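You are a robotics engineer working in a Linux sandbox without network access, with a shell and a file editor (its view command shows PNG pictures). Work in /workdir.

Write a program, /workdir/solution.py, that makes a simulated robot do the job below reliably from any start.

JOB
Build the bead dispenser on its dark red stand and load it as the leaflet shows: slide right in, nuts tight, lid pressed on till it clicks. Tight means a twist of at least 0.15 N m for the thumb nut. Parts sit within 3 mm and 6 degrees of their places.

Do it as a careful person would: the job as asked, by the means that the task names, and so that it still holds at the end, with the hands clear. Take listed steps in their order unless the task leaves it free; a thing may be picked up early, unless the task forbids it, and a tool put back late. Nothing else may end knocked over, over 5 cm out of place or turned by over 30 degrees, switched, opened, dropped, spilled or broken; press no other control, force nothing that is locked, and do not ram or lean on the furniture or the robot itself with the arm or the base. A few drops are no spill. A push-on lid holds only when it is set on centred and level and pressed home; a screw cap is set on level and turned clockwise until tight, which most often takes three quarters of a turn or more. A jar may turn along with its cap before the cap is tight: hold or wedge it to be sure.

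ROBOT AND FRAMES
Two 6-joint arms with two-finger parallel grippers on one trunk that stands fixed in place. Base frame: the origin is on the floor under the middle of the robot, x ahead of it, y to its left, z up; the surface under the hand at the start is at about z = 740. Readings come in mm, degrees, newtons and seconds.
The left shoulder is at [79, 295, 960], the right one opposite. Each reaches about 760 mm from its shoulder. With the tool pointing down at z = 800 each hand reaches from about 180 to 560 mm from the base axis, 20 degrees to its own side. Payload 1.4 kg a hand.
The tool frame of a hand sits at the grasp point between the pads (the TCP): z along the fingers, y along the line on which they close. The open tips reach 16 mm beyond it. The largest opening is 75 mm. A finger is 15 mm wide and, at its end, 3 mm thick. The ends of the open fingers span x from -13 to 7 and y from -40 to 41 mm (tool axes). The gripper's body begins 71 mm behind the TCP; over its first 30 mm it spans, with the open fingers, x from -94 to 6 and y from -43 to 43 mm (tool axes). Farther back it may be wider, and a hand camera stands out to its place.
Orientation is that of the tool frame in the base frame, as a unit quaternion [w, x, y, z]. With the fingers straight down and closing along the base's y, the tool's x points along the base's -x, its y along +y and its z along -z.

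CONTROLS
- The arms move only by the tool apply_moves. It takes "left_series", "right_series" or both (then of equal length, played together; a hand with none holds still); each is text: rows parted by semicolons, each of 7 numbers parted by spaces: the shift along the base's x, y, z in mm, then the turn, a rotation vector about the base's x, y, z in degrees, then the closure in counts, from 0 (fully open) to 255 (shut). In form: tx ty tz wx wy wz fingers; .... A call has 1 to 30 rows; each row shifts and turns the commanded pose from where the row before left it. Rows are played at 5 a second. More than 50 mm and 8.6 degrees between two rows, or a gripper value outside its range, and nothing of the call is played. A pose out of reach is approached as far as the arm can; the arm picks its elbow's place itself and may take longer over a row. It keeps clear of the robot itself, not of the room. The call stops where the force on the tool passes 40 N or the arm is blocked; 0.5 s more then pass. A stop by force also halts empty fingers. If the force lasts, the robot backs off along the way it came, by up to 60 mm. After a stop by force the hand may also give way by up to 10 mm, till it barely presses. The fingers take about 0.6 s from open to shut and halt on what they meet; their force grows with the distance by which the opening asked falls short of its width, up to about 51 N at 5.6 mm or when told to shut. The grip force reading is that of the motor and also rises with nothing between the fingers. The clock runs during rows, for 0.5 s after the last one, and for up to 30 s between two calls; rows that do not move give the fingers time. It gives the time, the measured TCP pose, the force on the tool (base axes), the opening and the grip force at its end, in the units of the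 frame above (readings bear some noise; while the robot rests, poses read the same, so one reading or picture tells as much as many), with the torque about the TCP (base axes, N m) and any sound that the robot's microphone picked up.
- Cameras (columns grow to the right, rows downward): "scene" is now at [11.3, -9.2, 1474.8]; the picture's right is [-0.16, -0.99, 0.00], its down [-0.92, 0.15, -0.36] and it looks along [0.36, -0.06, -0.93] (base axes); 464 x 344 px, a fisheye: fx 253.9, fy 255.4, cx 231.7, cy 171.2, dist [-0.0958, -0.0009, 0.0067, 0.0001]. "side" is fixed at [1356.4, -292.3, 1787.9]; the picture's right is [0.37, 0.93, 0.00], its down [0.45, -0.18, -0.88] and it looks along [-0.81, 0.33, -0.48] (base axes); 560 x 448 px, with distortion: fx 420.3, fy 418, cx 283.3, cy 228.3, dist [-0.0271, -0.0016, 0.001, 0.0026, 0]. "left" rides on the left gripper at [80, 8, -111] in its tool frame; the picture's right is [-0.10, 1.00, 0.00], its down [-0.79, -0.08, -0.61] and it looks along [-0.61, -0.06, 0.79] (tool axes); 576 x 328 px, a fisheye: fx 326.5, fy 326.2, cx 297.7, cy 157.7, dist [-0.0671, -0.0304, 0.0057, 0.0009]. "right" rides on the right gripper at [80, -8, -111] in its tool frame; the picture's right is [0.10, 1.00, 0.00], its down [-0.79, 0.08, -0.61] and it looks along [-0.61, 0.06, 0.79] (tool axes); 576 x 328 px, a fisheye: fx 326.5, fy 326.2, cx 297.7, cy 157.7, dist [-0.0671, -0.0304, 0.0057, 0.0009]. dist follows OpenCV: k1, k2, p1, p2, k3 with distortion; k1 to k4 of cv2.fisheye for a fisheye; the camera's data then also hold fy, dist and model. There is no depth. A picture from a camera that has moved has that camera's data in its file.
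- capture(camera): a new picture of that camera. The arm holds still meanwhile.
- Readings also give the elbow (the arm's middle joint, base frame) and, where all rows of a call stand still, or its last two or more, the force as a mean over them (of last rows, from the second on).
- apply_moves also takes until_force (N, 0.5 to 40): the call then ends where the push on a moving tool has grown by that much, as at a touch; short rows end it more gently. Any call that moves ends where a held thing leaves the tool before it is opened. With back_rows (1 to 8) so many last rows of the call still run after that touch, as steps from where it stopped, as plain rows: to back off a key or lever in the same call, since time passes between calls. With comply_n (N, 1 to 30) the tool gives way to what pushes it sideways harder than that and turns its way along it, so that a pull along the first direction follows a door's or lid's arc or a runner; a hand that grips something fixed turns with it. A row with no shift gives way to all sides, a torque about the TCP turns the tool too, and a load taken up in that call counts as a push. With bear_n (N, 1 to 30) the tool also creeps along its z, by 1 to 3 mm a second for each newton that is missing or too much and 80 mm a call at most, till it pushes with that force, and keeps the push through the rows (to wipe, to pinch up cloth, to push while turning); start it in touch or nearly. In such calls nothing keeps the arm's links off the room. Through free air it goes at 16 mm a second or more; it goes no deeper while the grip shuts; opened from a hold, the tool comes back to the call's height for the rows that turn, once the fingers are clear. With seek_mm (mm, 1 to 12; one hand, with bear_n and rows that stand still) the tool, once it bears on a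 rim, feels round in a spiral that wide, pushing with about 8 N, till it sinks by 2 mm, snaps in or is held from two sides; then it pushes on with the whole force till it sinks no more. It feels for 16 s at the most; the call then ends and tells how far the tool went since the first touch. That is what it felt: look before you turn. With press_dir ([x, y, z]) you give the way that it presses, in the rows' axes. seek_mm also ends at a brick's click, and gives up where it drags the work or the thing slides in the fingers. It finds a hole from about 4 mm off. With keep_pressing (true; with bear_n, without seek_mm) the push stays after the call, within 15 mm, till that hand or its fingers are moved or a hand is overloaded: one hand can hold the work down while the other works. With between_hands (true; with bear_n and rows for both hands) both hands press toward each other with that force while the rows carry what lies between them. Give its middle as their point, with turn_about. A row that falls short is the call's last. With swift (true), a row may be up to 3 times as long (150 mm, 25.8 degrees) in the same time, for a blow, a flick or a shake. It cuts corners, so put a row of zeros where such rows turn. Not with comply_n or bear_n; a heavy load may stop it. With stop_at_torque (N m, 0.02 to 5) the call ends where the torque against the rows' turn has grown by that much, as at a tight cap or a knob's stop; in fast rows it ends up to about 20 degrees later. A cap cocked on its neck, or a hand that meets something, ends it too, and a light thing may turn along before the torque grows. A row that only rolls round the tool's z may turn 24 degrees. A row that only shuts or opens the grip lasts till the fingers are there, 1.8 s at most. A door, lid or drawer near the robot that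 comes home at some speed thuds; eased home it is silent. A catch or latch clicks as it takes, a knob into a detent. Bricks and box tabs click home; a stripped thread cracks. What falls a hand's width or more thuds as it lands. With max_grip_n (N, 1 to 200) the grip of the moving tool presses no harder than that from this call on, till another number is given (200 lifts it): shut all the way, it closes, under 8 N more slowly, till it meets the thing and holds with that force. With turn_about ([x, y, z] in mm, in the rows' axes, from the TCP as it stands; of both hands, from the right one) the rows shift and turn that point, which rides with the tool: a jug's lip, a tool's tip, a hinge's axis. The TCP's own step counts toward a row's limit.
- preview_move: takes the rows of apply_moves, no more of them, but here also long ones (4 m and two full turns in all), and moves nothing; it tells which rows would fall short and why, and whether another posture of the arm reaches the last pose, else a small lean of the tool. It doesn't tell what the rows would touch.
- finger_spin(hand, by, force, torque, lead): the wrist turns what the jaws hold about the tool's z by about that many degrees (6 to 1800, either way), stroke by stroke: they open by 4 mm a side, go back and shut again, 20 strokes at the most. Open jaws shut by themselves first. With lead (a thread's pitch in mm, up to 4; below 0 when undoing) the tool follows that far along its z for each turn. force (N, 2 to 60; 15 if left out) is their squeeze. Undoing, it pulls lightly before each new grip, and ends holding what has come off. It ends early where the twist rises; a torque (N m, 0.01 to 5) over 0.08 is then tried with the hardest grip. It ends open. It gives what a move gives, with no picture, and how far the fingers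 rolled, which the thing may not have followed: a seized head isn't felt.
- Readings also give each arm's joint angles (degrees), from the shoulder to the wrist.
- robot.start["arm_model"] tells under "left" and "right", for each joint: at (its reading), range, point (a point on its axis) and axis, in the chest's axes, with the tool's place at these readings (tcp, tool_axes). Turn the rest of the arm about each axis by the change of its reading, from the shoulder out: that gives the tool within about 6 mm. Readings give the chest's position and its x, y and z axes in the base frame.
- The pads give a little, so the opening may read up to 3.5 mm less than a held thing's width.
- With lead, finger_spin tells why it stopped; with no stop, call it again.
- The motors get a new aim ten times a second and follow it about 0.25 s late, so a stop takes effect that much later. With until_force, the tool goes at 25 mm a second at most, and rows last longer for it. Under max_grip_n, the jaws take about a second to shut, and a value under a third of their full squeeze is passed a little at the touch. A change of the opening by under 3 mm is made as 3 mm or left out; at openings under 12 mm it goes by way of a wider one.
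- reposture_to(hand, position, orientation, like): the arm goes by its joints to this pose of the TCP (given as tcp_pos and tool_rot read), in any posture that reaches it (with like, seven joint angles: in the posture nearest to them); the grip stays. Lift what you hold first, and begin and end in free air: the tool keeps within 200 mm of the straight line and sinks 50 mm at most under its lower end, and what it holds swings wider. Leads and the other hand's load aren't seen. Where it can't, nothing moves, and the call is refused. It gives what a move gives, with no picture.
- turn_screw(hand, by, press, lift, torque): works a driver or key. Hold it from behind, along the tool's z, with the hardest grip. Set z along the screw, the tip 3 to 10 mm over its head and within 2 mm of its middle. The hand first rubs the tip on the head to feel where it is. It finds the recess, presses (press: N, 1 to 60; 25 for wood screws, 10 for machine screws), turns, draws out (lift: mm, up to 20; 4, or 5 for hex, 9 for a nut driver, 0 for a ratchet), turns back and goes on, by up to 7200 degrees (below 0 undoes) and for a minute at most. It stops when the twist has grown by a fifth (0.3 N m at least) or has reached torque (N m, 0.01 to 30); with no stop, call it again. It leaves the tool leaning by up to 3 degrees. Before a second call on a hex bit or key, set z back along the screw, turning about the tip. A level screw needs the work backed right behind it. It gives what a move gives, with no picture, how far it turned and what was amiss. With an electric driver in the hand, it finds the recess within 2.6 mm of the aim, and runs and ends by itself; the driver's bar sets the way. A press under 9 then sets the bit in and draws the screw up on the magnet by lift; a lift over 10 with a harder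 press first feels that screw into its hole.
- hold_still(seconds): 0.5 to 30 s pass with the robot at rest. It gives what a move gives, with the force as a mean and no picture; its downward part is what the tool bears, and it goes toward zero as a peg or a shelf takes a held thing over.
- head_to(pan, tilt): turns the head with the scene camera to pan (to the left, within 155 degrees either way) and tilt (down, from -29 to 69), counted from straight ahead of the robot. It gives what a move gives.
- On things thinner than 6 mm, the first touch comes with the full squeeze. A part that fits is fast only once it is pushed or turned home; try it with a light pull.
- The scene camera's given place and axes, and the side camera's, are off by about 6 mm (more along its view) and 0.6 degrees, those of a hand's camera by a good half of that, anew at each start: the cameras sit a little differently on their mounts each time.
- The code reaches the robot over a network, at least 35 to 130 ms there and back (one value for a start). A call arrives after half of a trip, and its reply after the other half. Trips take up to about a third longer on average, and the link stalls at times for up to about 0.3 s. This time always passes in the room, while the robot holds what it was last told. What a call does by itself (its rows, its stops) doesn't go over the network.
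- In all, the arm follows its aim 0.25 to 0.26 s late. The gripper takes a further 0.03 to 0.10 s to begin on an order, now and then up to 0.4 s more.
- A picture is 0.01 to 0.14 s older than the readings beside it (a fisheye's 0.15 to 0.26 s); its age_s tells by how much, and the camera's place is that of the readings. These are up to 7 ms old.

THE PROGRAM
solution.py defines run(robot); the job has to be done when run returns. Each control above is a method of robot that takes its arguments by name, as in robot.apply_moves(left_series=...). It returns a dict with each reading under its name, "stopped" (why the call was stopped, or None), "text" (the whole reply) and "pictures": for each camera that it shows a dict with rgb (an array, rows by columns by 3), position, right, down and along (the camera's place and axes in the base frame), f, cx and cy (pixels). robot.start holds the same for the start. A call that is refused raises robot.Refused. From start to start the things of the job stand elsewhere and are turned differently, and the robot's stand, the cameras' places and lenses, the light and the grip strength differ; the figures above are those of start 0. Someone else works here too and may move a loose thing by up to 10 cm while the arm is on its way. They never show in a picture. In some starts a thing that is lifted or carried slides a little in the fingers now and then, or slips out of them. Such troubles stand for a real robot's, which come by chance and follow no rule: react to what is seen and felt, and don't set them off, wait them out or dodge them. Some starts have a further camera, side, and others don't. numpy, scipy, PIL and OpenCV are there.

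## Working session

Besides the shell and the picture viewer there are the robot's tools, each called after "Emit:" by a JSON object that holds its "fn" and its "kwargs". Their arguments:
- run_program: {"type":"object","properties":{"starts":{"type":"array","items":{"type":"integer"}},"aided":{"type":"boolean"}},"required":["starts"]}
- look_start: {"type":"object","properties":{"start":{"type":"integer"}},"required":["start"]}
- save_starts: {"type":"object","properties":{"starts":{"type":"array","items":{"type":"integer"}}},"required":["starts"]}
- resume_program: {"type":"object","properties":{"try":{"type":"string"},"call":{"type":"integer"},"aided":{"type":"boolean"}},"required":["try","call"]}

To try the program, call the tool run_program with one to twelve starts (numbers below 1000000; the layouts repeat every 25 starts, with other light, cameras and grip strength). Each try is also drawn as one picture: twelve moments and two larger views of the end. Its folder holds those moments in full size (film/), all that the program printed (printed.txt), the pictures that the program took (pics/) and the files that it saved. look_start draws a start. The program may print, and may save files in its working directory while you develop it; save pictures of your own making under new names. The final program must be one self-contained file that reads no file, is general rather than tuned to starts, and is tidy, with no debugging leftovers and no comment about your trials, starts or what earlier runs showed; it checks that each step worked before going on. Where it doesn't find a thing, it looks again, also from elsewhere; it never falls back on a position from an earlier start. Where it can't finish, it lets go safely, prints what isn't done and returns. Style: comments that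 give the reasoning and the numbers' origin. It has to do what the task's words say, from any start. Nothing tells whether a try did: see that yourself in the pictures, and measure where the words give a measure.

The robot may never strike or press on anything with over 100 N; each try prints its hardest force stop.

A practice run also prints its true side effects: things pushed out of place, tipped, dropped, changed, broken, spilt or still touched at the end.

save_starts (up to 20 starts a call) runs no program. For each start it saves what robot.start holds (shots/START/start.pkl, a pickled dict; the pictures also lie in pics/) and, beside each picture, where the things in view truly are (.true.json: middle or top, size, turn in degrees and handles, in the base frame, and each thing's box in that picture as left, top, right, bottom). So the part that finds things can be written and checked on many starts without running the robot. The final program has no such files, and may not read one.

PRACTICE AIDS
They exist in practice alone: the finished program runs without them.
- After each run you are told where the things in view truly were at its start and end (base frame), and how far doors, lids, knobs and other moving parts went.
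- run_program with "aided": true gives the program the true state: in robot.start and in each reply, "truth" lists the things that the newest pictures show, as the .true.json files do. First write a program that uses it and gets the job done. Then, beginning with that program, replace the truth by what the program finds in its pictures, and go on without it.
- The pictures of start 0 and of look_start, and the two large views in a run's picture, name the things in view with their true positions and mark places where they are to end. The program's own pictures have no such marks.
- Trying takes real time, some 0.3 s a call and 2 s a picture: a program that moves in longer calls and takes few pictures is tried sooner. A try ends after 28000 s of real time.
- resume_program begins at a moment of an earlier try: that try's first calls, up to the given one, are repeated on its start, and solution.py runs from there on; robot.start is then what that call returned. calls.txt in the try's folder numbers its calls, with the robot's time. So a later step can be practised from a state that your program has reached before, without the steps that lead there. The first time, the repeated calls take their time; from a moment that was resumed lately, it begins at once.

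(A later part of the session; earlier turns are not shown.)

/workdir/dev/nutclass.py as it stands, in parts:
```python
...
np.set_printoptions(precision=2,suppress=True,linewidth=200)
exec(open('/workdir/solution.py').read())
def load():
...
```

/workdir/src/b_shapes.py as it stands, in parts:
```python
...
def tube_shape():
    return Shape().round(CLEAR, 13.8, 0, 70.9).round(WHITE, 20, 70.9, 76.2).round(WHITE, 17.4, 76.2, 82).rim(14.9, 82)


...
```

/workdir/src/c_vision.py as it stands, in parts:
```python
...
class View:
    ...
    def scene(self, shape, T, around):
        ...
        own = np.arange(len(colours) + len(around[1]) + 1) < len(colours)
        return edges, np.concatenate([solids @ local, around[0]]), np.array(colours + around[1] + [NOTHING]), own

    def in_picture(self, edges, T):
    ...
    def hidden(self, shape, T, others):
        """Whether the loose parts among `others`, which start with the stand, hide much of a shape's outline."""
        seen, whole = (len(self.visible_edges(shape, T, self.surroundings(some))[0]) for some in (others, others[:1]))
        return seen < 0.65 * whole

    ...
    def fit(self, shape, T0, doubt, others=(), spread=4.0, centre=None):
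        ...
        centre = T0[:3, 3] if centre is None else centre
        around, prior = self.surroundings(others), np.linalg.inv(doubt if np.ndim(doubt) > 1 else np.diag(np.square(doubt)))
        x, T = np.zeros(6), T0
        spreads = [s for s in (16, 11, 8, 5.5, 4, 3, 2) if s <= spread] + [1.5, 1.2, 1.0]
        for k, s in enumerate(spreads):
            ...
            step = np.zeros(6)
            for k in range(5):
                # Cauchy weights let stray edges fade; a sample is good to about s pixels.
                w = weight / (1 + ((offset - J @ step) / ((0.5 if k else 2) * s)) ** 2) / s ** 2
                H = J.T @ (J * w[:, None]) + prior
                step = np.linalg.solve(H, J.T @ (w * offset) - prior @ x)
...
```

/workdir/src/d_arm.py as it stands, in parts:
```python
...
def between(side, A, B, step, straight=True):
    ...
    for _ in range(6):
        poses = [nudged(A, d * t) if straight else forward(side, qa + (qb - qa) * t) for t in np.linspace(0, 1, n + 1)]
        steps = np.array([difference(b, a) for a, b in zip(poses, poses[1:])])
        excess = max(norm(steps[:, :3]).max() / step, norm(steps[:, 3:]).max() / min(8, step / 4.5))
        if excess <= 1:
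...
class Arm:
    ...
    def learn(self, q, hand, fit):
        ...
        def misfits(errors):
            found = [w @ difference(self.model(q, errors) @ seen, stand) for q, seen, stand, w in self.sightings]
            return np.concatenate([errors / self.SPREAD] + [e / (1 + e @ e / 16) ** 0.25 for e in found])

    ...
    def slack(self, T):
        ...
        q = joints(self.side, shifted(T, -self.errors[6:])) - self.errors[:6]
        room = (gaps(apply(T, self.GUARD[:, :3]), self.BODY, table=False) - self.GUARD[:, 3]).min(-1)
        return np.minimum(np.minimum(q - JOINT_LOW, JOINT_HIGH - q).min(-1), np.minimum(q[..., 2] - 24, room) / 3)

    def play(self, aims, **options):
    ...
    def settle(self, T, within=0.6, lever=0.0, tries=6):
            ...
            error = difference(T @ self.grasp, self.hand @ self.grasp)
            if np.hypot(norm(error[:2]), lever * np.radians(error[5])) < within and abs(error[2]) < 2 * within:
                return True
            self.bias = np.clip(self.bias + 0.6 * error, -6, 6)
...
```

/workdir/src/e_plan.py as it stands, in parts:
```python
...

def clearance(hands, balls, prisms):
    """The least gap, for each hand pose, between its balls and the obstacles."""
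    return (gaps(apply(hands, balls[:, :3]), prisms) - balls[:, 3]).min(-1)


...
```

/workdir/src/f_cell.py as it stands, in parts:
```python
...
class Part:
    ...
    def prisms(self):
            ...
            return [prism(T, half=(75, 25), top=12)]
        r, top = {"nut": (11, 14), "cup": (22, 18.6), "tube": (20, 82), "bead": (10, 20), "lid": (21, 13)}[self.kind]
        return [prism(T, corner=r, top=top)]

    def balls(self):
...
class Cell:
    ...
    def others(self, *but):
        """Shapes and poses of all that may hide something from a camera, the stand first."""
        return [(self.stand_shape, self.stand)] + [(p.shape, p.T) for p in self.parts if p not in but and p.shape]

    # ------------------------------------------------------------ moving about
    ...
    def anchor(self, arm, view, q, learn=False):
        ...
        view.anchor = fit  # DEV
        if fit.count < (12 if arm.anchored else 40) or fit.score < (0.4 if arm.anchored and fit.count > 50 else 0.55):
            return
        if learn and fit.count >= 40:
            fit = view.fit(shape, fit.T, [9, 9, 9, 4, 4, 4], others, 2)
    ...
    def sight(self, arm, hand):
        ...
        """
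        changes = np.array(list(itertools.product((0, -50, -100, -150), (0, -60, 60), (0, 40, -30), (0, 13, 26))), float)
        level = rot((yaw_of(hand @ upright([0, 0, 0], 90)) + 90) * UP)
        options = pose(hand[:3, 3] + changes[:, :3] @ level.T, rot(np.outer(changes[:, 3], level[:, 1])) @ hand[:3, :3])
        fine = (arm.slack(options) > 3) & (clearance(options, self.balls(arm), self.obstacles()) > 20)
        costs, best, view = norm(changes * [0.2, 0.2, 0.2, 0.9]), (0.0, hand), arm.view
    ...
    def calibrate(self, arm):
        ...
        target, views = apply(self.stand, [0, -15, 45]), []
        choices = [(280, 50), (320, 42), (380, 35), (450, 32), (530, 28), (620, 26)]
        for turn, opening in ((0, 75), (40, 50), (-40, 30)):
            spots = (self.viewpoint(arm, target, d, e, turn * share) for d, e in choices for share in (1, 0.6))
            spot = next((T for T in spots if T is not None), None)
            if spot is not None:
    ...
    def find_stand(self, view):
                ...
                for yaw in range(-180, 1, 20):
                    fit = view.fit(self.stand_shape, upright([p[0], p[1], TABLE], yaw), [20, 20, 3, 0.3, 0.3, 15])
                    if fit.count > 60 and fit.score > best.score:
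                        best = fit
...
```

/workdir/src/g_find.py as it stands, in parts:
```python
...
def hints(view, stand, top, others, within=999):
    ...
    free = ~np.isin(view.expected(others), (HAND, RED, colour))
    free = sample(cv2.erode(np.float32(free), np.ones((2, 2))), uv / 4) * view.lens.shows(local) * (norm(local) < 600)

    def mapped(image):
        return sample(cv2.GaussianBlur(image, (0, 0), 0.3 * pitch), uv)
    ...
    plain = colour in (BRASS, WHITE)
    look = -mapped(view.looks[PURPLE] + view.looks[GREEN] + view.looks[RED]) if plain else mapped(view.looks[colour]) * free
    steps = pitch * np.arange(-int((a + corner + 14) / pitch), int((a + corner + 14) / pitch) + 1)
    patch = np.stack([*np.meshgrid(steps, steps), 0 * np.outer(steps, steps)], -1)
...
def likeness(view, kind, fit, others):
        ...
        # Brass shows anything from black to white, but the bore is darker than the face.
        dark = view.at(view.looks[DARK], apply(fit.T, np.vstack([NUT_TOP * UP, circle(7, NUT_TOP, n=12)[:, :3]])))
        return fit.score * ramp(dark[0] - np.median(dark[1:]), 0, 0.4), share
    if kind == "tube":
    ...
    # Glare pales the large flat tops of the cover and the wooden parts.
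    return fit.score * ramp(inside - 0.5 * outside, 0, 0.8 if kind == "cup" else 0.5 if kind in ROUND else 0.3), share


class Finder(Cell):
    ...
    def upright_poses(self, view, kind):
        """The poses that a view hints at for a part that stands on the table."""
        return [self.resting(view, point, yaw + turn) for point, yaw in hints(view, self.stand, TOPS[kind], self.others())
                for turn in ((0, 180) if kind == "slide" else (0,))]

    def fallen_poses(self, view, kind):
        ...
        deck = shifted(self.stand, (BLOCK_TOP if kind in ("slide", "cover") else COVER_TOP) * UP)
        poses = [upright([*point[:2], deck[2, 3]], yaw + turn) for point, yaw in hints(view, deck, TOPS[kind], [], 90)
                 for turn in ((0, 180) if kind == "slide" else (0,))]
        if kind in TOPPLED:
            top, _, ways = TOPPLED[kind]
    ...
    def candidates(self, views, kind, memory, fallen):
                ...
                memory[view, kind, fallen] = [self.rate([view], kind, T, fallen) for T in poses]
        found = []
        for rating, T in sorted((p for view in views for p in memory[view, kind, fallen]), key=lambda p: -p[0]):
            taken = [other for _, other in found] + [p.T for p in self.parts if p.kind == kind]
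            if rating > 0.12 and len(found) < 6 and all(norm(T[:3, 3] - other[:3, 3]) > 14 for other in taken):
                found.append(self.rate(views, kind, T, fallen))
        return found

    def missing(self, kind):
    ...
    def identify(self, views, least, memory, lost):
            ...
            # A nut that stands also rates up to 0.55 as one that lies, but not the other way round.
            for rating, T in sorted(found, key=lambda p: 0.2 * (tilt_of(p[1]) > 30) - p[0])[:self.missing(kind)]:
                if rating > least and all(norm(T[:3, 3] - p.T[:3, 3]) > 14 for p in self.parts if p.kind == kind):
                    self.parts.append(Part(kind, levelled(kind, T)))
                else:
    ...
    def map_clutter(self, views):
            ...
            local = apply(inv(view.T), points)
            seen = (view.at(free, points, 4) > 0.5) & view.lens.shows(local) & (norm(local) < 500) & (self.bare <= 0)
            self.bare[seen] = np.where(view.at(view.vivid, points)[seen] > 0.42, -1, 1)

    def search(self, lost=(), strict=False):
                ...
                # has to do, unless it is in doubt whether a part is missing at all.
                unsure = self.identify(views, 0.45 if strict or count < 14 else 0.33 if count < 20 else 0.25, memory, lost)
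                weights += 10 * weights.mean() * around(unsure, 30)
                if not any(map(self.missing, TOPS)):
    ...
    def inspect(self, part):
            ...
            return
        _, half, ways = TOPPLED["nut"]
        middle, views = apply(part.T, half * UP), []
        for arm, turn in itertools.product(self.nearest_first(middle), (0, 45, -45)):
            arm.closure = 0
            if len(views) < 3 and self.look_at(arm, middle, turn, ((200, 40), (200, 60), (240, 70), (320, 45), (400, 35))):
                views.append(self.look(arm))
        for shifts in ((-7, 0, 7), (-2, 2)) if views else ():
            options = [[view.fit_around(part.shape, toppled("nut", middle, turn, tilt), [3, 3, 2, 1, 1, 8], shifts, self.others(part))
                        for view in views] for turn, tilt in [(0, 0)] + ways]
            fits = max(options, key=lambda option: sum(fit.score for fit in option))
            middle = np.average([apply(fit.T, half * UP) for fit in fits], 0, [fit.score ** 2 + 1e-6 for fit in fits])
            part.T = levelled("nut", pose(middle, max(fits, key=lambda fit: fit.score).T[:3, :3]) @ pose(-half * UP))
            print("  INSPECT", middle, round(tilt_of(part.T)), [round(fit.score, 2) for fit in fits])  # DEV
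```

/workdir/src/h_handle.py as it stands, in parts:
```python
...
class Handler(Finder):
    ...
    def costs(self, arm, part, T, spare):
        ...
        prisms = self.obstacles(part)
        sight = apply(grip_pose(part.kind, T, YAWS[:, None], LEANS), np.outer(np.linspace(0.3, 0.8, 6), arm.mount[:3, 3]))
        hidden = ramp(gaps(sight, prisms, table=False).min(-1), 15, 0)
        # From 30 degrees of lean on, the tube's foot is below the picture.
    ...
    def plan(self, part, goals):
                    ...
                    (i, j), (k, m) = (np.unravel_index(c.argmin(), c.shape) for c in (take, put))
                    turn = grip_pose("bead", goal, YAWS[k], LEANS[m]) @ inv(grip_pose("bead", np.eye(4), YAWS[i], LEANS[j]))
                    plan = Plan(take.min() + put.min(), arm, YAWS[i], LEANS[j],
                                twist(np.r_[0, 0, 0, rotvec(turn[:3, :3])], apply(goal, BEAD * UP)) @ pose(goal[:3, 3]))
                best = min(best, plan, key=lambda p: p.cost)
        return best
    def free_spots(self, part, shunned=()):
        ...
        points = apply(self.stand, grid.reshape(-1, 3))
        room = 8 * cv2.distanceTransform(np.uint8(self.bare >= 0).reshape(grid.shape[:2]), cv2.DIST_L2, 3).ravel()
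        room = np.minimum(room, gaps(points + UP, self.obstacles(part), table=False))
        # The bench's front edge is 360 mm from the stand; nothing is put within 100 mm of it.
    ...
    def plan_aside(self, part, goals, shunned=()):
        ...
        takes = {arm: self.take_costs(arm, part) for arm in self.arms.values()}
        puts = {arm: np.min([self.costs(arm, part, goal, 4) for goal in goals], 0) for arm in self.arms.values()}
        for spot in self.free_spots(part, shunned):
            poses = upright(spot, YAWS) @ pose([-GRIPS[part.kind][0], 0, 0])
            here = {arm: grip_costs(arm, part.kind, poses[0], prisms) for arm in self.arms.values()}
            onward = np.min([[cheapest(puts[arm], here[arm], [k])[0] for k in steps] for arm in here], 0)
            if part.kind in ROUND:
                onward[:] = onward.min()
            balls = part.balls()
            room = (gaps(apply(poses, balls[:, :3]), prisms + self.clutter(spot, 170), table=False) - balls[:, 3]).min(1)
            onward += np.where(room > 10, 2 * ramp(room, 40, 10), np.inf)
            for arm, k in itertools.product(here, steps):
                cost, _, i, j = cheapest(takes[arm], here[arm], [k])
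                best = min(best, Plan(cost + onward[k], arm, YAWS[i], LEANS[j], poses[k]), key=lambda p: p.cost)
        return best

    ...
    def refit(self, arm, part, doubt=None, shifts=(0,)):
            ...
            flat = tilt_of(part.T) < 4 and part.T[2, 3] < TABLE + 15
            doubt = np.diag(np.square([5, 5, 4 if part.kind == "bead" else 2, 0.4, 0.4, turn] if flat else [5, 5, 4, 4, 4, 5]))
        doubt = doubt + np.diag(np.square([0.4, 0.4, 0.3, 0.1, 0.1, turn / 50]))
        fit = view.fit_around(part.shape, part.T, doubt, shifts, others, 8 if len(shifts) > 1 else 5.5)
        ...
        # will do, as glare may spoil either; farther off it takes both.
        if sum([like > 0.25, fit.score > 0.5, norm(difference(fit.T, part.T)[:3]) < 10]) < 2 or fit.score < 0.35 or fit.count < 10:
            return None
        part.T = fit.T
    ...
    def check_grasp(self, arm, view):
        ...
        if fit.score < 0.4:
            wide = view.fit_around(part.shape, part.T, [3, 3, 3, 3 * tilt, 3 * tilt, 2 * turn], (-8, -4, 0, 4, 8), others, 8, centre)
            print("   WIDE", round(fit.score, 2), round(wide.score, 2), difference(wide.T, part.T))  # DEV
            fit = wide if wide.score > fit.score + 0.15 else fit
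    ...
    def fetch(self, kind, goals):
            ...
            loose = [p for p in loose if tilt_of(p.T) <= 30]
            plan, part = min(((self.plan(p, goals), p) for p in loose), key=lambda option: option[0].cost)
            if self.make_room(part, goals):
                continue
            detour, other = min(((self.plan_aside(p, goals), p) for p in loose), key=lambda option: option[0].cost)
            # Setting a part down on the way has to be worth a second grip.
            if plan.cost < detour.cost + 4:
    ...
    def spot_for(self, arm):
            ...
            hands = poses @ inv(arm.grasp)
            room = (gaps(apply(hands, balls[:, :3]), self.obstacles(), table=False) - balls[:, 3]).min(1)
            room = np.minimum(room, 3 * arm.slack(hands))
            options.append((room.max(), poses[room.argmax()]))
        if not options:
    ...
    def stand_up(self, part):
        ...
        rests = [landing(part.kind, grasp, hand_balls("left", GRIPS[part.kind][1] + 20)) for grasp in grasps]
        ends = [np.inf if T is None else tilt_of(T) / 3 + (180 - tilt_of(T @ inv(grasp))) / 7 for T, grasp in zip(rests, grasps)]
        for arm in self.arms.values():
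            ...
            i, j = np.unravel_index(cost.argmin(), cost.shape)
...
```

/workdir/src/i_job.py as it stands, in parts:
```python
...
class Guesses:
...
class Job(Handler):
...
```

```bash
cd /workdir; cp -r src tmp/src_before_tidy; cat > /tmp/e.py <<'EOF'
from sub import sub
sub('b_shapes.py',
('''    return Shape().round(CLEAR, 13.8, 0, 70.9).round(WHITE, 20, 70.9, 76.2).round(WHITE, 17.4, 76.2, 82).rim(14.9, 82)
''','''    s = Shape().round(CLEAR, 13.8, 0, 70.9).round(WHITE, 20, 70.9, 76.2)
    return s.round(WHITE, 17.4, 76.2, 82).rim(14.9, 82)
'''))
sub('c_vision.py',
('''        return edges, np.concatenate([solids @ local, around[0]]), np.array(colours + around[1] + [NOTHING]), own
''','''        colours = np.array(colours + around[1] + [NOTHING])
        return edges, np.concatenate([solids @ local, around[0]]), colours, own
'''),
('''        """Whether the loose parts among `others`, which start with the stand, hide much of a shape's outline."""
        seen, whole = (len(self.visible_edges(shape, T, self.surroundings(some))[0]) for some in (others, others[:1]))
''','''        """Whether loose parts hide much of a shape's outline; `others` starts with the stand."""
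        seen, whole = (len(self.visible_edges(shape, T, self.surroundings(some))[0])
                       for some in (others, others[:1]))
'''),
('''        around, prior = self.surroundings(others), np.linalg.inv(doubt if np.ndim(doubt) > 1 else np.diag(np.square(doubt)))
        x, T = np.zeros(6), T0
''','''        prior = np.linalg.inv(doubt if np.ndim(doubt) > 1 else np.diag(np.square(doubt)))
        around, x, T = self.surroundings(others), np.zeros(6), T0
'''),
('''            for k in range(5):
                # Cauchy weights let stray edges fade; a sample is good to about s pixels.
                w = weight / (1 + ((offset - J @ step) / ((0.5 if k else 2) * s)) ** 2) / s ** 2
''','''            for width in (2, 0.5, 0.5, 0.5, 0.5):
                # Cauchy weights let stray edges fade; a sample is good to about s pixels.
                w = weight / (1 + ((offset - J @ step) / (width * s)) ** 2) / s ** 2
'''))
sub('d_arm.py',
('''        poses = [nudged(A, d * t) if straight else forward(side, qa + (qb - qa) * t) for t in np.linspace(0, 1, n + 1)]
''','''        poses = [nudged(A, d * t) if straight else forward(side, qa + (qb - qa) * t)
                 for t in np.linspace(0, 1, n + 1)]
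'''),
('''            found = [w @ difference(self.model(q, errors) @ seen, stand) for q, seen, stand, w in self.sightings]
''','''            found = [w @ difference(self.model(angles, errors) @ seen, stand)
                     for angles, seen, stand, w in self.sightings]
'''),
('''        return np.minimum(np.minimum(q - JOINT_LOW, JOINT_HIGH - q).min(-1), np.minimum(q[..., 2] - 24, room) / 3)
''','''        to_limits = np.minimum(q - JOINT_LOW, JOINT_HIGH - q).min(-1)
        return np.minimum(to_limits, np.minimum(q[..., 2] - 24, room) / 3)
'''),
('''            if np.hypot(norm(error[:2]), lever * np.radians(error[5])) < within and abs(error[2]) < 2 * within:
''','''            across = np.hypot(norm(error[:2]), lever * np.radians(error[5]))
            if across < within and abs(error[2]) < 2 * within:
'''))
sub('f_cell.py',
('''        r, top = {"nut": (11, 14), "cup": (22, 18.6), "tube": (20, 82), "bead": (10, 20), "lid": (21, 13)}[self.kind]
''','''        r, top = {"nut": (11, 14), "cup": (22, 18.6), "tube": (20, 82),
                  "bead": (10, 20), "lid": (21, 13)}[self.kind]
'''),
('''        return [(self.stand_shape, self.stand)] + [(p.shape, p.T) for p in self.parts if p not in but and p.shape]
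''','''        loose = [(p.shape, p.T) for p in self.parts if p not in but and p.shape]
        return [(self.stand_shape, self.stand)] + loose
'''),
('''        if fit.count < (12 if arm.anchored else 40) or fit.score < (0.4 if arm.anchored and fit.count > 50 else 0.55):
            return
''','''        # A fit that starts from an anchored pose can't stray far, so less evidence will do.
        least = 0.4 if arm.anchored and fit.count > 50 else 0.55
        if fit.count < (12 if arm.anchored else 40) or fit.score < least:
            return
'''),
('''        changes = np.array(list(itertools.product((0, -50, -100, -150), (0, -60, 60), (0, 40, -30), (0, 13, 26))), float)
        level = rot((yaw_of(hand @ upright([0, 0, 0], 90)) + 90) * UP)
        options = pose(hand[:3, 3] + changes[:, :3] @ level.T, rot(np.outer(changes[:, 3], level[:, 1])) @ hand[:3, :3])
''','''        ahead, aside, higher, steeper = (0, -50, -100, -150), (0, -60, 60), (0, 40, -30), (0, 13, 26)
        changes = np.array(list(itertools.product(ahead, aside, higher, steeper)), float)
        level = rot((yaw_of(hand @ upright([0, 0, 0], 90)) + 90) * UP)
        options = pose(hand[:3, 3] + changes[:, :3] @ level.T,
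                       rot(np.outer(changes[:, 3], level[:, 1])) @ hand[:3, :3])
'''),
('''            spots = (self.viewpoint(arm, target, d, e, turn * share) for d, e in choices for share in (1, 0.6))
''','''            spots = (self.viewpoint(arm, target, d, e, turn * share) for d, e in ways for share in (1, 0.6))
'''),
('''        choices = [(280, 50),''','''        ways = [(280, 50),'''),
('''                    fit = view.fit(self.stand_shape, upright([p[0], p[1], TABLE], yaw), [20, 20, 3, 0.3, 0.3, 15])
''','''                    guess = upright([p[0], p[1], TABLE], yaw)
                    fit = view.fit(self.stand_shape, guess, [20, 20, 3, 0.3, 0.3, 15])
'''))
sub('g_find.py',
('''    free = sample(cv2.erode(np.float32(free), np.ones((2, 2))), uv / 4) * view.lens.shows(local) * (norm(local) < 600)
''','''    free = sample(cv2.erode(np.float32(free), np.ones((2, 2))), uv / 4)
    free *= view.lens.shows(local) & (norm(local) < 600)
'''),
('''    look = -mapped(view.looks[PURPLE] + view.looks[GREEN] + view.looks[RED]) if plain else mapped(view.looks[colour]) * free
''','''    look = -mapped(view.looks[[PURPLE, GREEN, RED]].sum(0)) if plain else mapped(view.looks[colour]) * free
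'''),
('''        dark = view.at(view.looks[DARK], apply(fit.T, np.vstack([NUT_TOP * UP, circle(7, NUT_TOP, n=12)[:, :3]])))
''','''        bore_and_face = np.vstack([NUT_TOP * UP, circle(7, NUT_TOP, n=12)[:, :3]])
        dark = view.at(view.looks[DARK], apply(fit.T, bore_and_face))
'''),
('''    return fit.score * ramp(inside - 0.5 * outside, 0, 0.8 if kind == "cup" else 0.5 if kind in ROUND else 0.3), share
''','''    full = 0.8 if kind == "cup" else 0.5 if kind in ROUND else 0.3
    return fit.score * ramp(inside - 0.5 * outside, 0, full), share
'''),
('''        return [self.resting(view, point, yaw + turn) for point, yaw in hints(view, self.stand, TOPS[kind], self.others())
''','''        return [self.resting(view, point, yaw + turn)
                for point, yaw in hints(view, self.stand, TOPS[kind], self.others())
'''),
('''        poses = [upright([*point[:2], deck[2, 3]], yaw + turn) for point, yaw in hints(view, deck, TOPS[kind], [], 90)
''','''        poses = [upright([*point[:2], deck[2, 3]], yaw + turn)
                 for point, yaw in hints(view, deck, TOPS[kind], [], 90)
'''),
('''        found = []
        for rating, T in sorted((p for view in views for p in memory[view, kind, fallen]), key=lambda p: -p[0]):
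            taken = [other for _, other in found] + [p.T for p in self.parts if p.kind == kind]
            if rating > 0.12 and len(found) < 6 and all(norm(T[:3, 3] - other[:3, 3]) > 14 for other in taken):
                found.append(self.rate(views, kind, T, fallen))
        return found
''','''        found, rated = [], [p for view in views for p in memory[view, kind, fallen]]
        for rating, T in sorted(rated, key=lambda p: -p[0]):
            if rating > 0.12 and len(found) < 6 and self.is_new(kind, T, [other for _, other in found]):
                found.append(self.rate(views, kind, T, fallen))
        return found

    def is_new(self, kind, T, poses=()):
        """Whether T is apart from `poses` and from the known parts; no two fit within 14 mm."""
        taken = [*poses, *(p.T for p in self.parts if p.kind == kind)]
        return all(norm(T[:3, 3] - other[:3, 3]) > 14 for other in taken)
'''),
('''            for rating, T in sorted(found, key=lambda p: 0.2 * (tilt_of(p[1]) > 30) - p[0])[:self.missing(kind)]:
                if rating > least and all(norm(T[:3, 3] - p.T[:3, 3]) > 14 for p in self.parts if p.kind == kind):
''','''            found.sort(key=lambda p: 0.2 * (tilt_of(p[1]) > 30) - p[0])
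            for rating, T in found[:self.missing(kind)]:
                if rating > least and self.is_new(kind, T):
'''),
('''            seen = (view.at(free, points, 4) > 0.5) & view.lens.shows(local) & (norm(local) < 500) & (self.bare <= 0)
''','''            seen = (view.at(free, points, 4) > 0.5) & view.lens.shows(local) & (norm(local) < 500)
            seen &= self.bare <= 0
'''),
('''                unsure = self.identify(views, 0.45 if strict or count < 14 else 0.33 if count < 20 else 0.25, memory, lost)
''','''                least = 0.45 if strict or count < 14 else 0.33 if count < 20 else 0.25
                unsure = self.identify(views, least, memory, lost)
'''),
('''        _, half, ways = TOPPLED["nut"]
        middle, views = apply(part.T, half * UP), []
''','''        _, half, ways = TOPPLED["nut"]
        middle, views, others = apply(part.T, half * UP), [], self.others(part)
        close = (200, 40), (200, 60), (240, 70), (320, 45), (400, 35)
'''),
('''self.look_at(arm, middle, turn, ((200, 40), (200, 60), (240, 70), (320, 45), (400, 35))):''','''self.look_at(arm, middle, turn, close):'''),
('''            options = [[view.fit_around(part.shape, toppled("nut", middle, turn, tilt), [3, 3, 2, 1, 1, 8], shifts, self.others(part))
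                        for view in views] for turn, tilt in [(0, 0)] + ways]
            fits = max(options, key=lambda option: sum(fit.score for fit in option))
            middle = np.average([apply(fit.T, half * UP) for fit in fits], 0, [fit.score ** 2 + 1e-6 for fit in fits])
            part.T = levelled("nut", pose(middle, max(fits, key=lambda fit: fit.score).T[:3, :3]) @ pose(-half * UP))
''','''            guesses = [toppled("nut", middle, turn, tilt) for turn, tilt in [(0, 0)] + ways]
            options = [[view.fit_around(part.shape, T, [3, 3, 2, 1, 1, 8], shifts, others) for view in views]
                       for T in guesses]
            fits = max(options, key=lambda option: sum(fit.score for fit in option))
            weights = [fit.score ** 2 + 1e-6 for fit in fits]
            middle = np.average([apply(fit.T, half * UP) for fit in fits], 0, weights)
            part.T = levelled("nut", pose(middle, fits[np.argmax(weights)].T[:3, :3]) @ pose(-half * UP))
'''))
sub('h_handle.py',
('''        sight = apply(grip_pose(part.kind, T, YAWS[:, None], LEANS), np.outer(np.linspace(0.3, 0.8, 6), arm.mount[:3, 3]))
''','''        hands = grip_pose(part.kind, T, YAWS[:, None], LEANS)
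        sight = apply(hands, np.outer(np.linspace(0.3, 0.8, 6), arm.mount[:3, 3]))
'''),
('''                    turn = grip_pose("bead", goal, YAWS[k], LEANS[m]) @ inv(grip_pose("bead", np.eye(4), YAWS[i], LEANS[j]))
                    plan = Plan(take.min() + put.min(), arm, YAWS[i], LEANS[j],
                                twist(np.r_[0, 0, 0, rotvec(turn[:3, :3])], apply(goal, BEAD * UP)) @ pose(goal[:3, 3]))
''','''                    first = grip_pose("bead", np.eye(4), YAWS[i], LEANS[j])
                    last = grip_pose("bead", goal, YAWS[k], LEANS[m])
                    turn = twist(np.r_[0, 0, 0, difference(last, first)[3:]], apply(goal, BEAD * UP))
                    plan = Plan(take.min() + put.min(), arm, YAWS[i], LEANS[j], turn @ pose(goal[:3, 3]))
'''),
('''        room = 8 * cv2.distanceTransform(np.uint8(self.bare >= 0).reshape(grid.shape[:2]), cv2.DIST_L2, 3).ravel()
''','''        uncluttered = np.uint8(self.bare >= 0).reshape(grid.shape[:2])
        room = 8 * cv2.distanceTransform(uncluttered, cv2.DIST_L2, 3).ravel()
'''),
('''        puts = {arm: np.min([self.costs(arm, part, goal, 4) for goal in goals], 0) for arm in self.arms.values()}
''','''        puts = {arm: np.min([self.costs(arm, part, goal, 4) for goal in goals], 0) for arm in takes}
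'''),
('''            here = {arm: grip_costs(arm, part.kind, poses[0], prisms) for arm in self.arms.values()}
''','''            here = {arm: grip_costs(arm, part.kind, poses[0], prisms) for arm in takes}
'''),
('''            balls = part.balls()
            room = (gaps(apply(poses, balls[:, :3]), prisms + self.clutter(spot, 170), table=False) - balls[:, 3]).min(1)
''','''            room = clearance(poses, part.balls(), prisms + self.clutter(spot, 170), table=False)
'''),
('''                best = min(best, Plan(cost + onward[k], arm, YAWS[i], LEANS[j], poses[k]), key=lambda p: p.cost)
''','''                plan = Plan(cost + onward[k], arm, YAWS[i], LEANS[j], poses[k])
                best = min(best, plan, key=lambda p: p.cost)
'''),
('''            doubt = np.diag(np.square([5, 5, 4 if part.kind == "bead" else 2, 0.4, 0.4, turn] if flat else [5, 5, 4, 4, 4, 5]))
''','''            height = 4 if part.kind == "bead" else 2
            doubt = np.diag(np.square([5, 5, height, 0.4, 0.4, turn] if flat else [5, 5, 4, 4, 4, 5]))
'''),
('''        if sum([like > 0.25, fit.score > 0.5, norm(difference(fit.T, part.T)[:3]) < 10]) < 2 or fit.score < 0.35 or fit.count < 10:
''','''        signs = like > 0.25, fit.score > 0.5, norm(difference(fit.T, part.T)[:3]) < 10
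        if sum(signs) < 2 or fit.score < 0.35 or fit.count < 10:
'''),
('''            wide = view.fit_around(part.shape, part.T, [3, 3, 3, 3 * tilt, 3 * tilt, 2 * turn], (-8, -4, 0, 4, 8), others, 8, centre)
''','''            doubt = [3, 3, 3, 3 * tilt, 3 * tilt, 2 * turn]
            wide = view.fit_around(part.shape, part.T, doubt, (-8, -4, 0, 4, 8), others, 8, centre)
'''),
('''            detour, other = min(((self.plan_aside(p, goals), p) for p in loose), key=lambda option: option[0].cost)
''','''            detour, other = min(((self.plan_aside(p, goals), p) for p in loose), key=lambda o: o[0].cost)
'''),
('''for p in loose), key=lambda option: option[0].cost)
            if self.make_room''','''for p in loose), key=lambda o: o[0].cost)
            if self.make_room'''),
('''            room = (gaps(apply(hands, balls[:, :3]), self.obstacles(), table=False) - balls[:, 3]).min(1)
            room = np.minimum(room, 3 * arm.slack(hands))
''','''            room = np.minimum(clearance(hands, balls, self.obstacles(), table=False), 3 * arm.slack(hands))
'''),
('''        ends = [np.inf if T is None else tilt_of(T) / 3 + (180 - tilt_of(T @ inv(grasp))) / 7 for T, grasp in zip(rests, grasps)]
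        for arm in self.arms.values():
            cost = ends + grip_costs(arm, part.kind, part.T, self.obstacles(part), self.clutter(part.T[:3, 3]), 7, leans)
''','''        # The nearer to upright the part ends, and the less the hand leans then, the better.
        ends = [np.inf if T is None else tilt_of(T) / 3 + (180 - tilt_of(T @ inv(grasp))) / 7
                for T, grasp in zip(rests, grasps)]
        prisms, clutter = self.obstacles(part), self.clutter(part.T[:3, 3])
        for arm in self.arms.values():
            cost = ends + grip_costs(arm, part.kind, part.T, prisms, clutter, 7, leans)
'''))
sub('e_plan.py',
('''def clearance(hands, balls, prisms):
    """The least gap, for each hand pose, between its balls and the obstacles."""
    return (gaps(apply(hands, balls[:, :3]), prisms) - balls[:, 3]).min(-1)
''','''def clearance(poses, balls, prisms, table=True):
    """The least gap between the obstacles and a set of balls, for each of its poses."""
    return (gaps(apply(poses, balls[:, :3]), prisms, table) - balls[:, 3]).min(-1)
'''))
sub('d_arm.py',
('''        room = (gaps(apply(T, self.GUARD[:, :3]), self.BODY, table=False) - self.GUARD[:, 3]).min(-1)
''','''        room = clearance(T, self.GUARD, self.BODY, table=False)
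'''))
sub('i_job.py',
('''        random, sight = np.random.default_rng(0), place[:3, 3] - (arm.hand @ arm.mount)[:3, 3]
        self.spots = random.normal(0, 0.7, (2000, 3)) + np.outer(random.normal(0, 2, 2000), sight / norm(sight))
''','''        normal, sight = np.random.default_rng(0).normal, place[:3, 3] - (arm.hand @ arm.mount)[:3, 3]
        self.spots = normal(0, 0.7, (2000, 3)) + np.outer(normal(0, 2, 2000), sight / norm(sight))
'''),
('''+= random.normal(0, 2.5''','''+= normal(0, 2.5'''),
('''                    turns = np.arange(1, 15) * np.pi / 3.5
                    arm.go(*[nudged(low, [r * np.cos(t), r * np.sin(t), 0, 0, 0, (lever > 0) * np.sin(1.5 * t)]) @ inv(arm.grasp)
                             for r, t in zip(np.linspace(1, 2.5, 14), turns)], low @ inv(arm.grasp))
''','''                    self.circle(arm, low, rocking=lever > 0)
'''),
('''    def insert(self, arm, goal, entry, depth, lever=0.0):
''','''    def circle(self, arm, T, rocking):
        """Takes the held part twice round T, out to 2.5 mm; a long one also rocks by a degree."""
        spiral = zip(np.linspace(1, 2.5, 14), np.arange(1, 15) * np.pi / 3.5)
        poses = [nudged(T, [r * np.cos(t), r * np.sin(t), 0, 0, 0, rocking * np.sin(1.5 * t)]) for r, t in spiral]
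        arm.go(*np.array(poses + [T]) @ inv(arm.grasp))

    def insert(self, arm, goal, entry, depth, lever=0.0):
'''),
('''                bead, empty = (view.at(view.looks[PURPLE], top + circle(3, z, n=8)[:, :3]).mean() for z in (0, 30))
''','''                bead, empty = (view.at(view.looks[PURPLE], top + circle(3, z, n=8)[:, :3]).mean()
                               for z in (0, 30))
'''))
sub('i_job.py',
('''    def circle(self, arm, T, rocking):''','''    def feel_around(self, arm, T, rocking):'''),
('''self.circle(arm, low,''','''self.feel_around(arm, low,'''),
('''        poses = [nudged(T, [r * np.cos(t), r * np.sin(t), 0, 0, 0, rocking * np.sin(1.5 * t)]) for r, t in spiral]
        arm.go(*np.array(poses + [T]) @ inv(arm.grasp))
''','''        offsets = [[r * np.cos(t), r * np.sin(t), 0, 0, 0, rocking * np.sin(1.5 * t)] for r, t in spiral]
        arm.go(*[nudged(T, x) @ inv(arm.grasp) for x in offsets], T @ inv(arm.grasp))
'''))
EOF
cd dev; PYTHONPATH=. python3 /tmp/e.py; cd ..; ./build.sh; awk 'length>110{print FNR": "length": "$0}' solution.py
cat > /tmp/unused.py <<'EOF'
import ast,re,sys,collections
src=open('/workdir/solution.py').read(); t=ast.parse(src)
words=collections.Counter(re.findall(r'[A-Za-z_]\w*',re.sub(r'#.*','',src)))
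for n in ast.walk(t):
    if isinstance(n,(ast.FunctionDef,ast.ClassDef)) and words[n.name]<2: print('unused def',n.name)
    if isinstance(n,ast.Name) and isinstance(n.ctx,ast.Store) and words[n.id]<2: print('unused name',n.id,n.lineno)
    if isinstance(n,ast.Attribute) and isinstance(n.ctx,ast.Store) and words[n.attr]<2: print('unused attr',n.attr)
for f in ast.walk(t):
    if isinstance(f,ast.FunctionDef):
        st={x.id for x in ast.walk(f) if isinstance(x,ast.Name) and isinstance(x.ctx,ast.Store)}|{a.arg for a in f.args.args}
        ld={x.id for x in ast.walk(f) if isinstance(x,ast.Name) and isinstance(x.ctx,ast.Load)}
        u=st-ld-{'_','self'}
        if u: print(f.name,'unused',u)
        if f.args.args and f.args.args[0].arg=='self' and 'self' not in ld: print(f.name,'no self')
EOF
python3 /tmp/unused.py
```

```text
2221 solution.py
unused def run
balls no self
measure_mount no self
carry no self
let_go no self
feel_around no self
```

Emit:
{"fn": "run_program", "kwargs": {"starts": [100,101,104,105,106,107]}}

```text
start 100: the program ran to its end; ended at 1110 s after 729 calls; force stops 0; side effects: none; picture: runs/031_start100/film.png
truly, at the start (base frame, mm): dispenser slide middle [442.0, 407.0, 759.0], turned 124.0 degrees; dispenser cover middle [325.0, 229.0, 750.0], turned 39.0 degrees; dispenser tube middle [521.0, -235.0, 781.0], turned -3.0 degrees; catch cup middle [602.0, 75.0, 749.0], turned -167.0 degrees; gumball bead middle [285.0, 23.0, 762.0], turned -120.0 degrees; gumball bead middle [341.0, -69.0, 750.0], turned 127.0 degrees; gumball bead middle [283.0, -83.0, 762.0], turned 18.0 degrees; thumb nut middle [478.0, 250.0, 747.0], turned -168.0 degrees; thumb nut middle [426.0, 177.0, 747.0], turned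 -3.0 degrees; dispenser lid middle [453.0, -178.0, 746.0], turned -28.0 degrees; bead rest middle [302.0, -35.0, 747.0], turned -93.0 degrees; capsule cup middle [530.0, -325.0, 754.0], turned -90.0 degrees
truly, at the end (base frame, mm): dispenser slide middle [505.0, 62.0, 819.0], turned -90.0 degrees; dispenser cover middle [505.0, 79.0, 832.0], turned 91.0 degrees; dispenser tube middle [506.0, 79.0, 868.0], turned -122.0 degrees; catch cup middle [430.0, 45.0, 753.0], turned -111.0 degrees; gumball bead middle [507.0, 80.0, 849.0], turned 101.0 degrees; thumb nut middle [533.0, 35.0, 834.0], turned -143.0 degrees; thumb nut middle [477.0, 125.0, 834.0], turned -89.0 degrees; dispenser lid middle [506.0, 79.0, 910.0], turned -22.0 degrees; capsule cup middle [485.0, -398.0, 754.0], turned -90.0 degrees; puffy flower charm middle [544.0, -485.0, 746.0], turned -60.0 degrees
Done: the dispenser is built and loaded.

start 101: the program ran to its end; ended at 987 s after 626 calls; force stops 0; side effects: none; picture: runs/031_start101/film.png
truly, at the start (base frame, mm): dispenser slide middle [447.0, 426.0, 759.0], turned -155.0 degrees; dispenser cover middle [350.0, 213.0, 750.0], turned 174.0 degrees; dispenser tube middle [323.0, 120.0, 781.0], turned 13.0 degrees; catch cup middle [350.0, 33.0, 749.0], turned -7.0 degrees; gumball bead middle [546.0, 98.0, 762.0], turned -117.0 degrees; gumball bead middle [489.0, -46.0, 750.0], turned 75.0 degrees; gumball bead middle [538.0, -101.0, 750.0], turned -156.0 degrees; thumb nut middle [463.0, 340.0, 747.0], turned -29.0 degrees; thumb nut middle [652.0, 282.0, 747.0], turned 95.0 degrees; dispenser lid middle [665.0, 137.0, 746.0], turned 61.0 degrees; capsule cup middle [535.0, -248.0, 754.0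], turned -90.0 degrees; bead rest middle [521.0, 52.0, 747.0], turned -96.0 degrees; puffy flower charm middle [595.0, -334.0, 746.0], turned -60.0 degrees; puffy heart charm middle [605.0, -400.0, 746.0], turned -85.0 degrees; puffy butterfly charm middle [601.0, -460.0, 746.0], turned -78.0 degrees; capsule cup middle [615.0, -250.0, 754.0], turned -90.0 degrees
truly, at the end (base frame, mm): dispenser slide middle [555.0, 213.0, 819.0], turned -90.0 degrees; dispenser cover middle [556.0, 231.0, 832.0], turned 90.0 degrees; dispenser tube middle [556.0, 230.0, 868.0], turned 89.0 degrees; catch cup middle [480.0, 196.0, 754.0], turned 88.0 degrees; gumball bead middle [557.0, 229.0, 830.0], turned 41.0 degrees; gumball bead middle [554.0, 231.0, 810.0], turned 137.0 degrees; gumball bead middle [555.0, 231.0, 849.0], turned -127.0 degrees; thumb nut middle [583.0, 185.0, 834.0], turned 5.0 degrees; thumb nut middle [527.0, 275.0, 834.0], turned 39.0 degrees; dispenser lid middle [556.0, 230.0, 910.0], turned -23.0 degrees
Looking again for the slide: it isn't where it was
Done: the dispenser is built and loaded.

start 104: the program ran to its end; ended at 1124 s after 687 calls; force stops 0; side effects: none; picture: runs/031_start104/film.png
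truly, at the start (base frame, mm): dispenser slide middle [635.0, -22.0, 759.0], turned -44.0 degrees; dispenser cover middle [604.0, -315.0, 750.0], turned 48.0 degrees; dispenser tube middle [463.0, -453.0, 781.0], turned 51.0 degrees; catch cup middle [517.0, -81.0, 749.0], turned 80.0 degrees; gumball bead middle [413.0, -192.0, 750.0], turned 17.0 degrees; gumball bead middle [281.0, -278.0, 750.0], turned -95.0 degrees; gumball bead middle [311.0, -331.0, 762.0], turned -63.0 degrees; thumb nut middle [578.0, -147.0, 747.0], turned 32.0 degrees; thumb nut middle [643.0, -218.0, 747.0], turned -30.0 degrees; dispenser lid middle [522.0, -397.0, 746.0], turned -128.0 degrees; bead rest middle [331.0, -316.0, 747.0], turned -134.0 degrees; capsule cup middle [251.0, -569.0, 754.0], turned -135.0 degrees; capsule cup middle [168.0, -589.0, 754.0], turned -135.0 degrees; capsule cup middle [223.0, -647.0, 754.0], turned -135.0 degrees
truly, at the end (base frame, mm): dispenser slide middle [508.0, -277.0, 819.0], turned -135.0 degrees; dispenser cover middle [519.0, -265.0, 832.0], turned -135.0 degrees; dispenser tube middle [518.0, -265.0, 868.0], turned 86.0 degrees; catch cup middle [443.0, -236.0, 754.0], turned -3.0 degrees; gumball bead middle [517.0, -265.0, 829.0], turned -144.0 degrees; gumball bead middle [522.0, -264.0, 810.0], turned 116.0 degrees; gumball bead middle [520.0, -265.0, 849.0], turned -173.0 degrees; thumb nut middle [508.0, -317.0, 834.0], turned 116.0 degrees; thumb nut middle [532.0, -214.0, 834.0], turned 81.0 degrees; dispenser lid middle [518.0, -265.0, 910.0], turned -47.0 degrees; capsule cup middle [168.0, -589.0, 754.0], turned -135.0 degrees; capsule cup middle [251.0, -569.0, 754.0], turned -135.0 degrees; capsule cup middle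 [223.0, -647.0, 754.0], turned -135.0 degrees; puffy flower charm middle [149.0, -692.0, 746.0], turned -105.0 degrees; puffy heart charm middle [110.0, -746.0, 746.0], turned -130.0 degrees; bead rest middle [331.0, -316.0, 747.0], turned -133.0 degrees
Looking again for the cup: it isn't where it was
Done: the dispenser is built and loaded.

start 105: the program ran to its end; ended at 1122 s after 726 calls; force stops 0; side effects: none; picture: runs/031_start105/film.png
truly, at the start (base frame, mm): dispenser slide middle [372.0, 205.0, 759.0], turned 133.0 degrees; dispenser cover middle [564.0, 185.0, 750.0], turned -129.0 degrees; dispenser tube middle [599.0, 32.0, 781.0], turned -90.0 degrees; catch cup middle [338.0, -22.0, 749.0], turned 53.0 degrees; gumball bead middle [442.0, 9.0, 754.0], turned -131.0 degrees; gumball bead middle [364.0, -208.0, 750.0], turned 92.0 degrees; gumball bead middle [396.0, -301.0, 750.0], turned 30.0 degrees; thumb nut middle [460.0, 131.0, 747.0], turned -64.0 degrees; thumb nut middle [608.0, 83.0, 747.0], turned -155.0 degrees; dispenser lid middle [536.0, -218.0, 746.0], turned 169.0 degrees; bead rest middle [438.0, -249.0, 747.0], turned -91.0 degrees; capsule cup middle [530.0, -425.0, 754.0], turned -90.0 degrees
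truly, at the end (base frame, mm): dispenser slide middle [505.0, -38.0, 819.0], turned -90.0 degrees; dispenser cover middle [504.0, -20.0, 832.0], turned -90.0 degrees; dispenser tube middle [504.0, -20.0, 868.0], turned -101.0 degrees; catch cup middle [429.0, -53.0, 753.0], turned 137.0 degrees; gumball bead middle [505.0, -20.0, 849.0], turned 107.0 degrees; gumball bead middle [506.0, -19.0, 810.0], turned -134.0 degrees; gumball bead middle [503.0, -20.0, 830.0], turned 94.0 degrees; thumb nut middle [533.0, -65.0, 834.0], turned -114.0 degrees; thumb nut middle [477.0, 25.0, 834.0], turned 176.0 degrees; dispenser lid middle [504.0, -20.0, 910.0], turned 114.0 degrees; capsule cup middle [485.0, -498.0, 754.0], turned -90.0 degrees; capsule cup middle [530.0, -425.0, 754.0], turned -90.0 degrees; puffy flower charm middle [544.0, -585.0, 746.0], turned -60.0 degrees; bead rest middle [438.0, -249.0, 747.0], turned -91.0 degrees
Done: the dispenser is built and loaded.

start 106: the program ran to its end; ended at 1187 s after 772 calls; force stops 0; side effects: none; picture: runs/031_start106/film.png
truly, at the start (base frame, mm): dispenser slide middle [459.0, 402.0, 759.0], turned -57.0 degrees; dispenser cover middle [602.0, 404.0, 750.0], turned 3.0 degrees; dispenser tube middle [623.0, 4.0, 781.0], turned 101.0 degrees; catch cup middle [621.0, -98.0, 749.0], turned -79.0 degrees; gumball bead middle [488.0, 43.0, 750.0], turned 149.0 degrees; gumball bead middle [381.0, -11.0, 750.0], turned 134.0 degrees; gumball bead middle [435.0, -143.0, 750.0], turned -100.0 degrees; thumb nut middle [329.0, 240.0, 747.0], turned -69.0 degrees; thumb nut middle [520.0, 286.0, 747.0], turned -145.0 degrees; dispenser lid middle [556.0, -52.0, 746.0], turned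 -81.0 degrees; capsule cup middle [535.0, -348.0, 754.0], turned -90.0 degrees; puffy flower charm middle [594.0, -435.0, 746.0], turned -60.0 degrees; capsule cup middle [580.0, -275.0, 754.0], turned -90.0 degrees; capsule cup middle [615.0, -350.0, 754.0], turned -90.0 degrees; puffy heart charm middle [605.0, -500.0, 746.0], turned -85.0 degrees; puffy butterfly charm middle [601.0, -560.0, 746.0], turned -78.0 degrees
truly, at the end (base frame, mm): dispenser slide middle [555.0, 111.0, 819.0], turned -90.0 degrees; dispenser cover middle [555.0, 129.0, 832.0], turned -90.0 degrees; dispenser tube middle [555.0, 129.0, 868.0], turned 102.0 degrees; catch cup middle [480.0, 96.0, 753.0], turned -104.0 degrees; gumball bead middle [555.0, 130.0, 830.0], turned -160.0 degrees; gumball bead middle [555.0, 128.0, 849.0], turned -89.0 degrees; thumb nut middle [527.0, 175.0, 834.0], turned 34.0 degrees; thumb nut middle [583.0, 85.0, 834.0], turned -121.0 degrees; dispenser lid middle [555.0, 129.0, 910.0], turned -80.0 degrees
Looking again for the slide: it slipped out of the fingers
Looking again for the slide: it slipped out of the fingers
Looking again for the tube: it isn't where it was
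Done: the dispenser is built and loaded.

start 107: the program ran to its end; ended at 1177 s after 730 calls; force stops 0; side effects: none; picture: runs/031_start107/film.png
truly, at the start (base frame, mm): dispenser slide middle [521.0, 411.0, 759.0], turned 100.0 degrees; dispenser cover middle [659.0, 350.0, 750.0], turned 105.0 degrees; dispenser tube middle [561.0, -235.0, 781.0], turned 10.0 degrees; catch cup middle [632.0, 2.0, 749.0], turned -97.0 degrees; gumball bead middle [487.0, 57.0, 750.0], turned 97.0 degrees; gumball bead middle [450.0, -8.0, 750.0], turned 1.0 degrees; gumball bead middle [451.0, -76.0, 750.0], turned -139.0 degrees; thumb nut middle [397.0, 242.0, 747.0], turned 141.0 degrees; thumb nut middle [479.0, 241.0, 747.0], turned -159.0 degrees; dispenser lid middle [591.0, -140.0, 746.0], turned 2.0 degrees; capsule cup middle [585.0, -348.0, 754.0], turned -90.0 degrees; bead rest middle [525.0, -55.0, 747.0], turned -90.0 degrees
truly, at the end (base frame, mm): dispenser slide middle [605.0, 111.0, 819.0], turned -90.0 degrees; dispenser cover middle [604.0, 129.0, 832.0], turned 90.0 degrees; dispenser tube middle [604.0, 129.0, 868.0], turned 173.0 degrees; catch cup middle [529.0, 97.0, 753.0], turned -131.0 degrees; gumball bead middle [604.0, 130.0, 830.0], turned -115.0 degrees; gumball bead middle [605.0, 127.0, 810.0], turned -95.0 degrees; gumball bead middle [605.0, 128.0, 849.0], turned 24.0 degrees; thumb nut middle [577.0, 175.0, 834.0], turned 166.0 degrees; thumb nut middle [633.0, 85.0, 834.0], turned -125.0 degrees; dispenser lid middle [604.0, 129.0, 910.0], turned 60.0 degrees
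Done: the dispenser is built and loaded.
```

View /workdir/runs/031_start106/film.png

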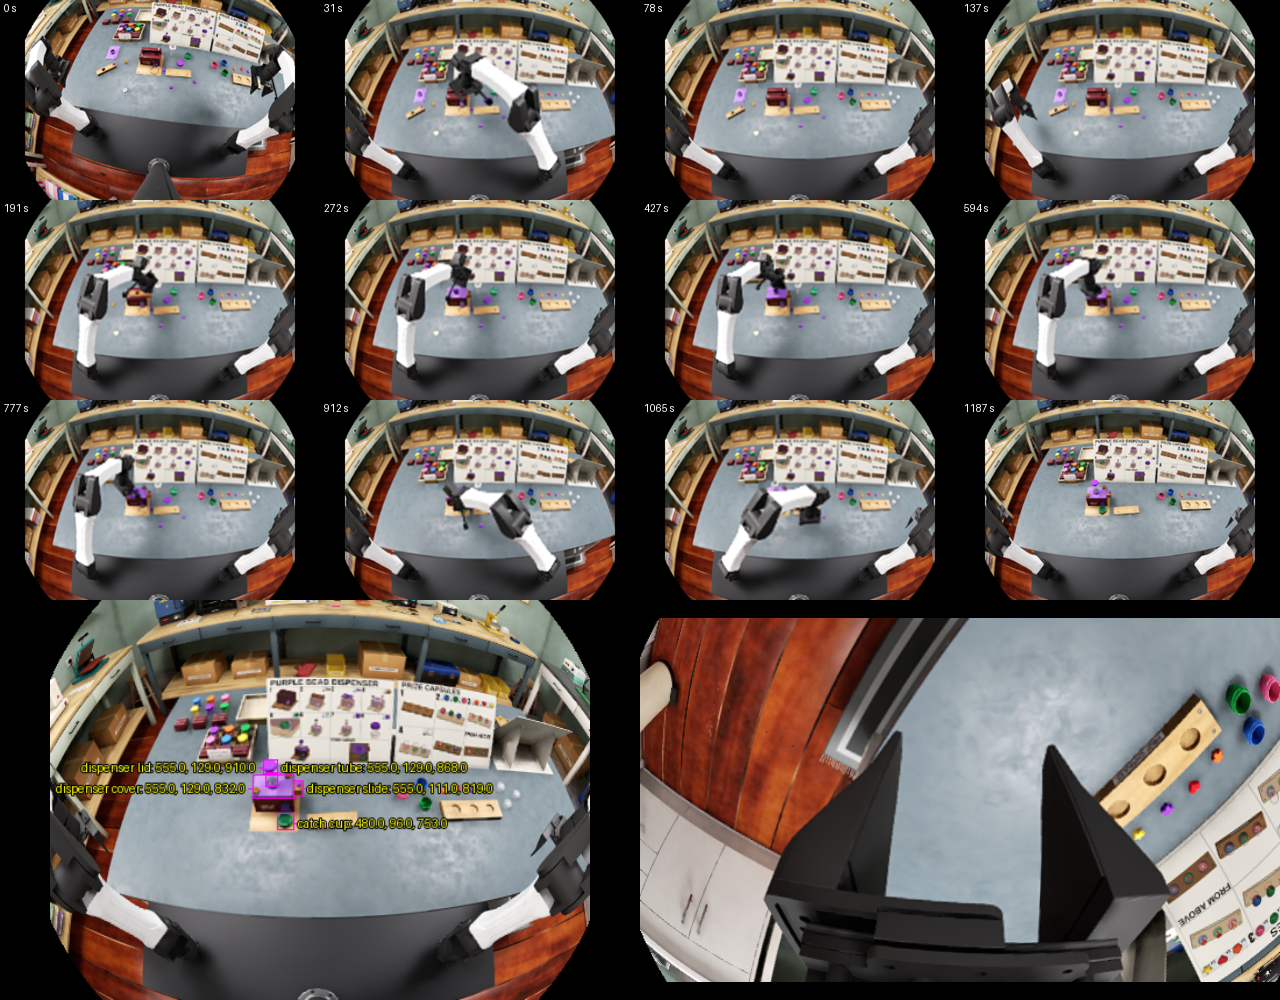

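```bash
cd /workdir; cp solution.py tmp/solution_031.py; ls runs/031_start106 runs/031_start106/film | head -40; cat runs/031_start106/printed.txt; tail -5 runs/031_start106/calls.txt | cut -c1-250
```

```text
runs/031_start106:
calls.txt
film
film.png
pics
printed.txt
solution.py

runs/031_start106/film:
00_0s.png
01_31s.png
02_78s.png
03_137s.png
04_191s.png
05_272s.png
06_427s.png
07_594s.png
08_777s.png
09_912s.png
10_1065s.png
11_1187s.png
Looking again for the slide: it slipped out of the fingers
Looking again for the slide: it slipped out of the fingers
Looking again for the tube: it isn't where it was
Done: the dispenser is built and loaded.
768 1179.0 s apply_moves
769 1180.1 s apply_moves
770 1181.5 s apply_moves
771 1181.8 s capture
772 1187.2 s apply_moves
```

```bash
cd /workdir; ./build.sh dev
```

```text
2307 solution.py
```

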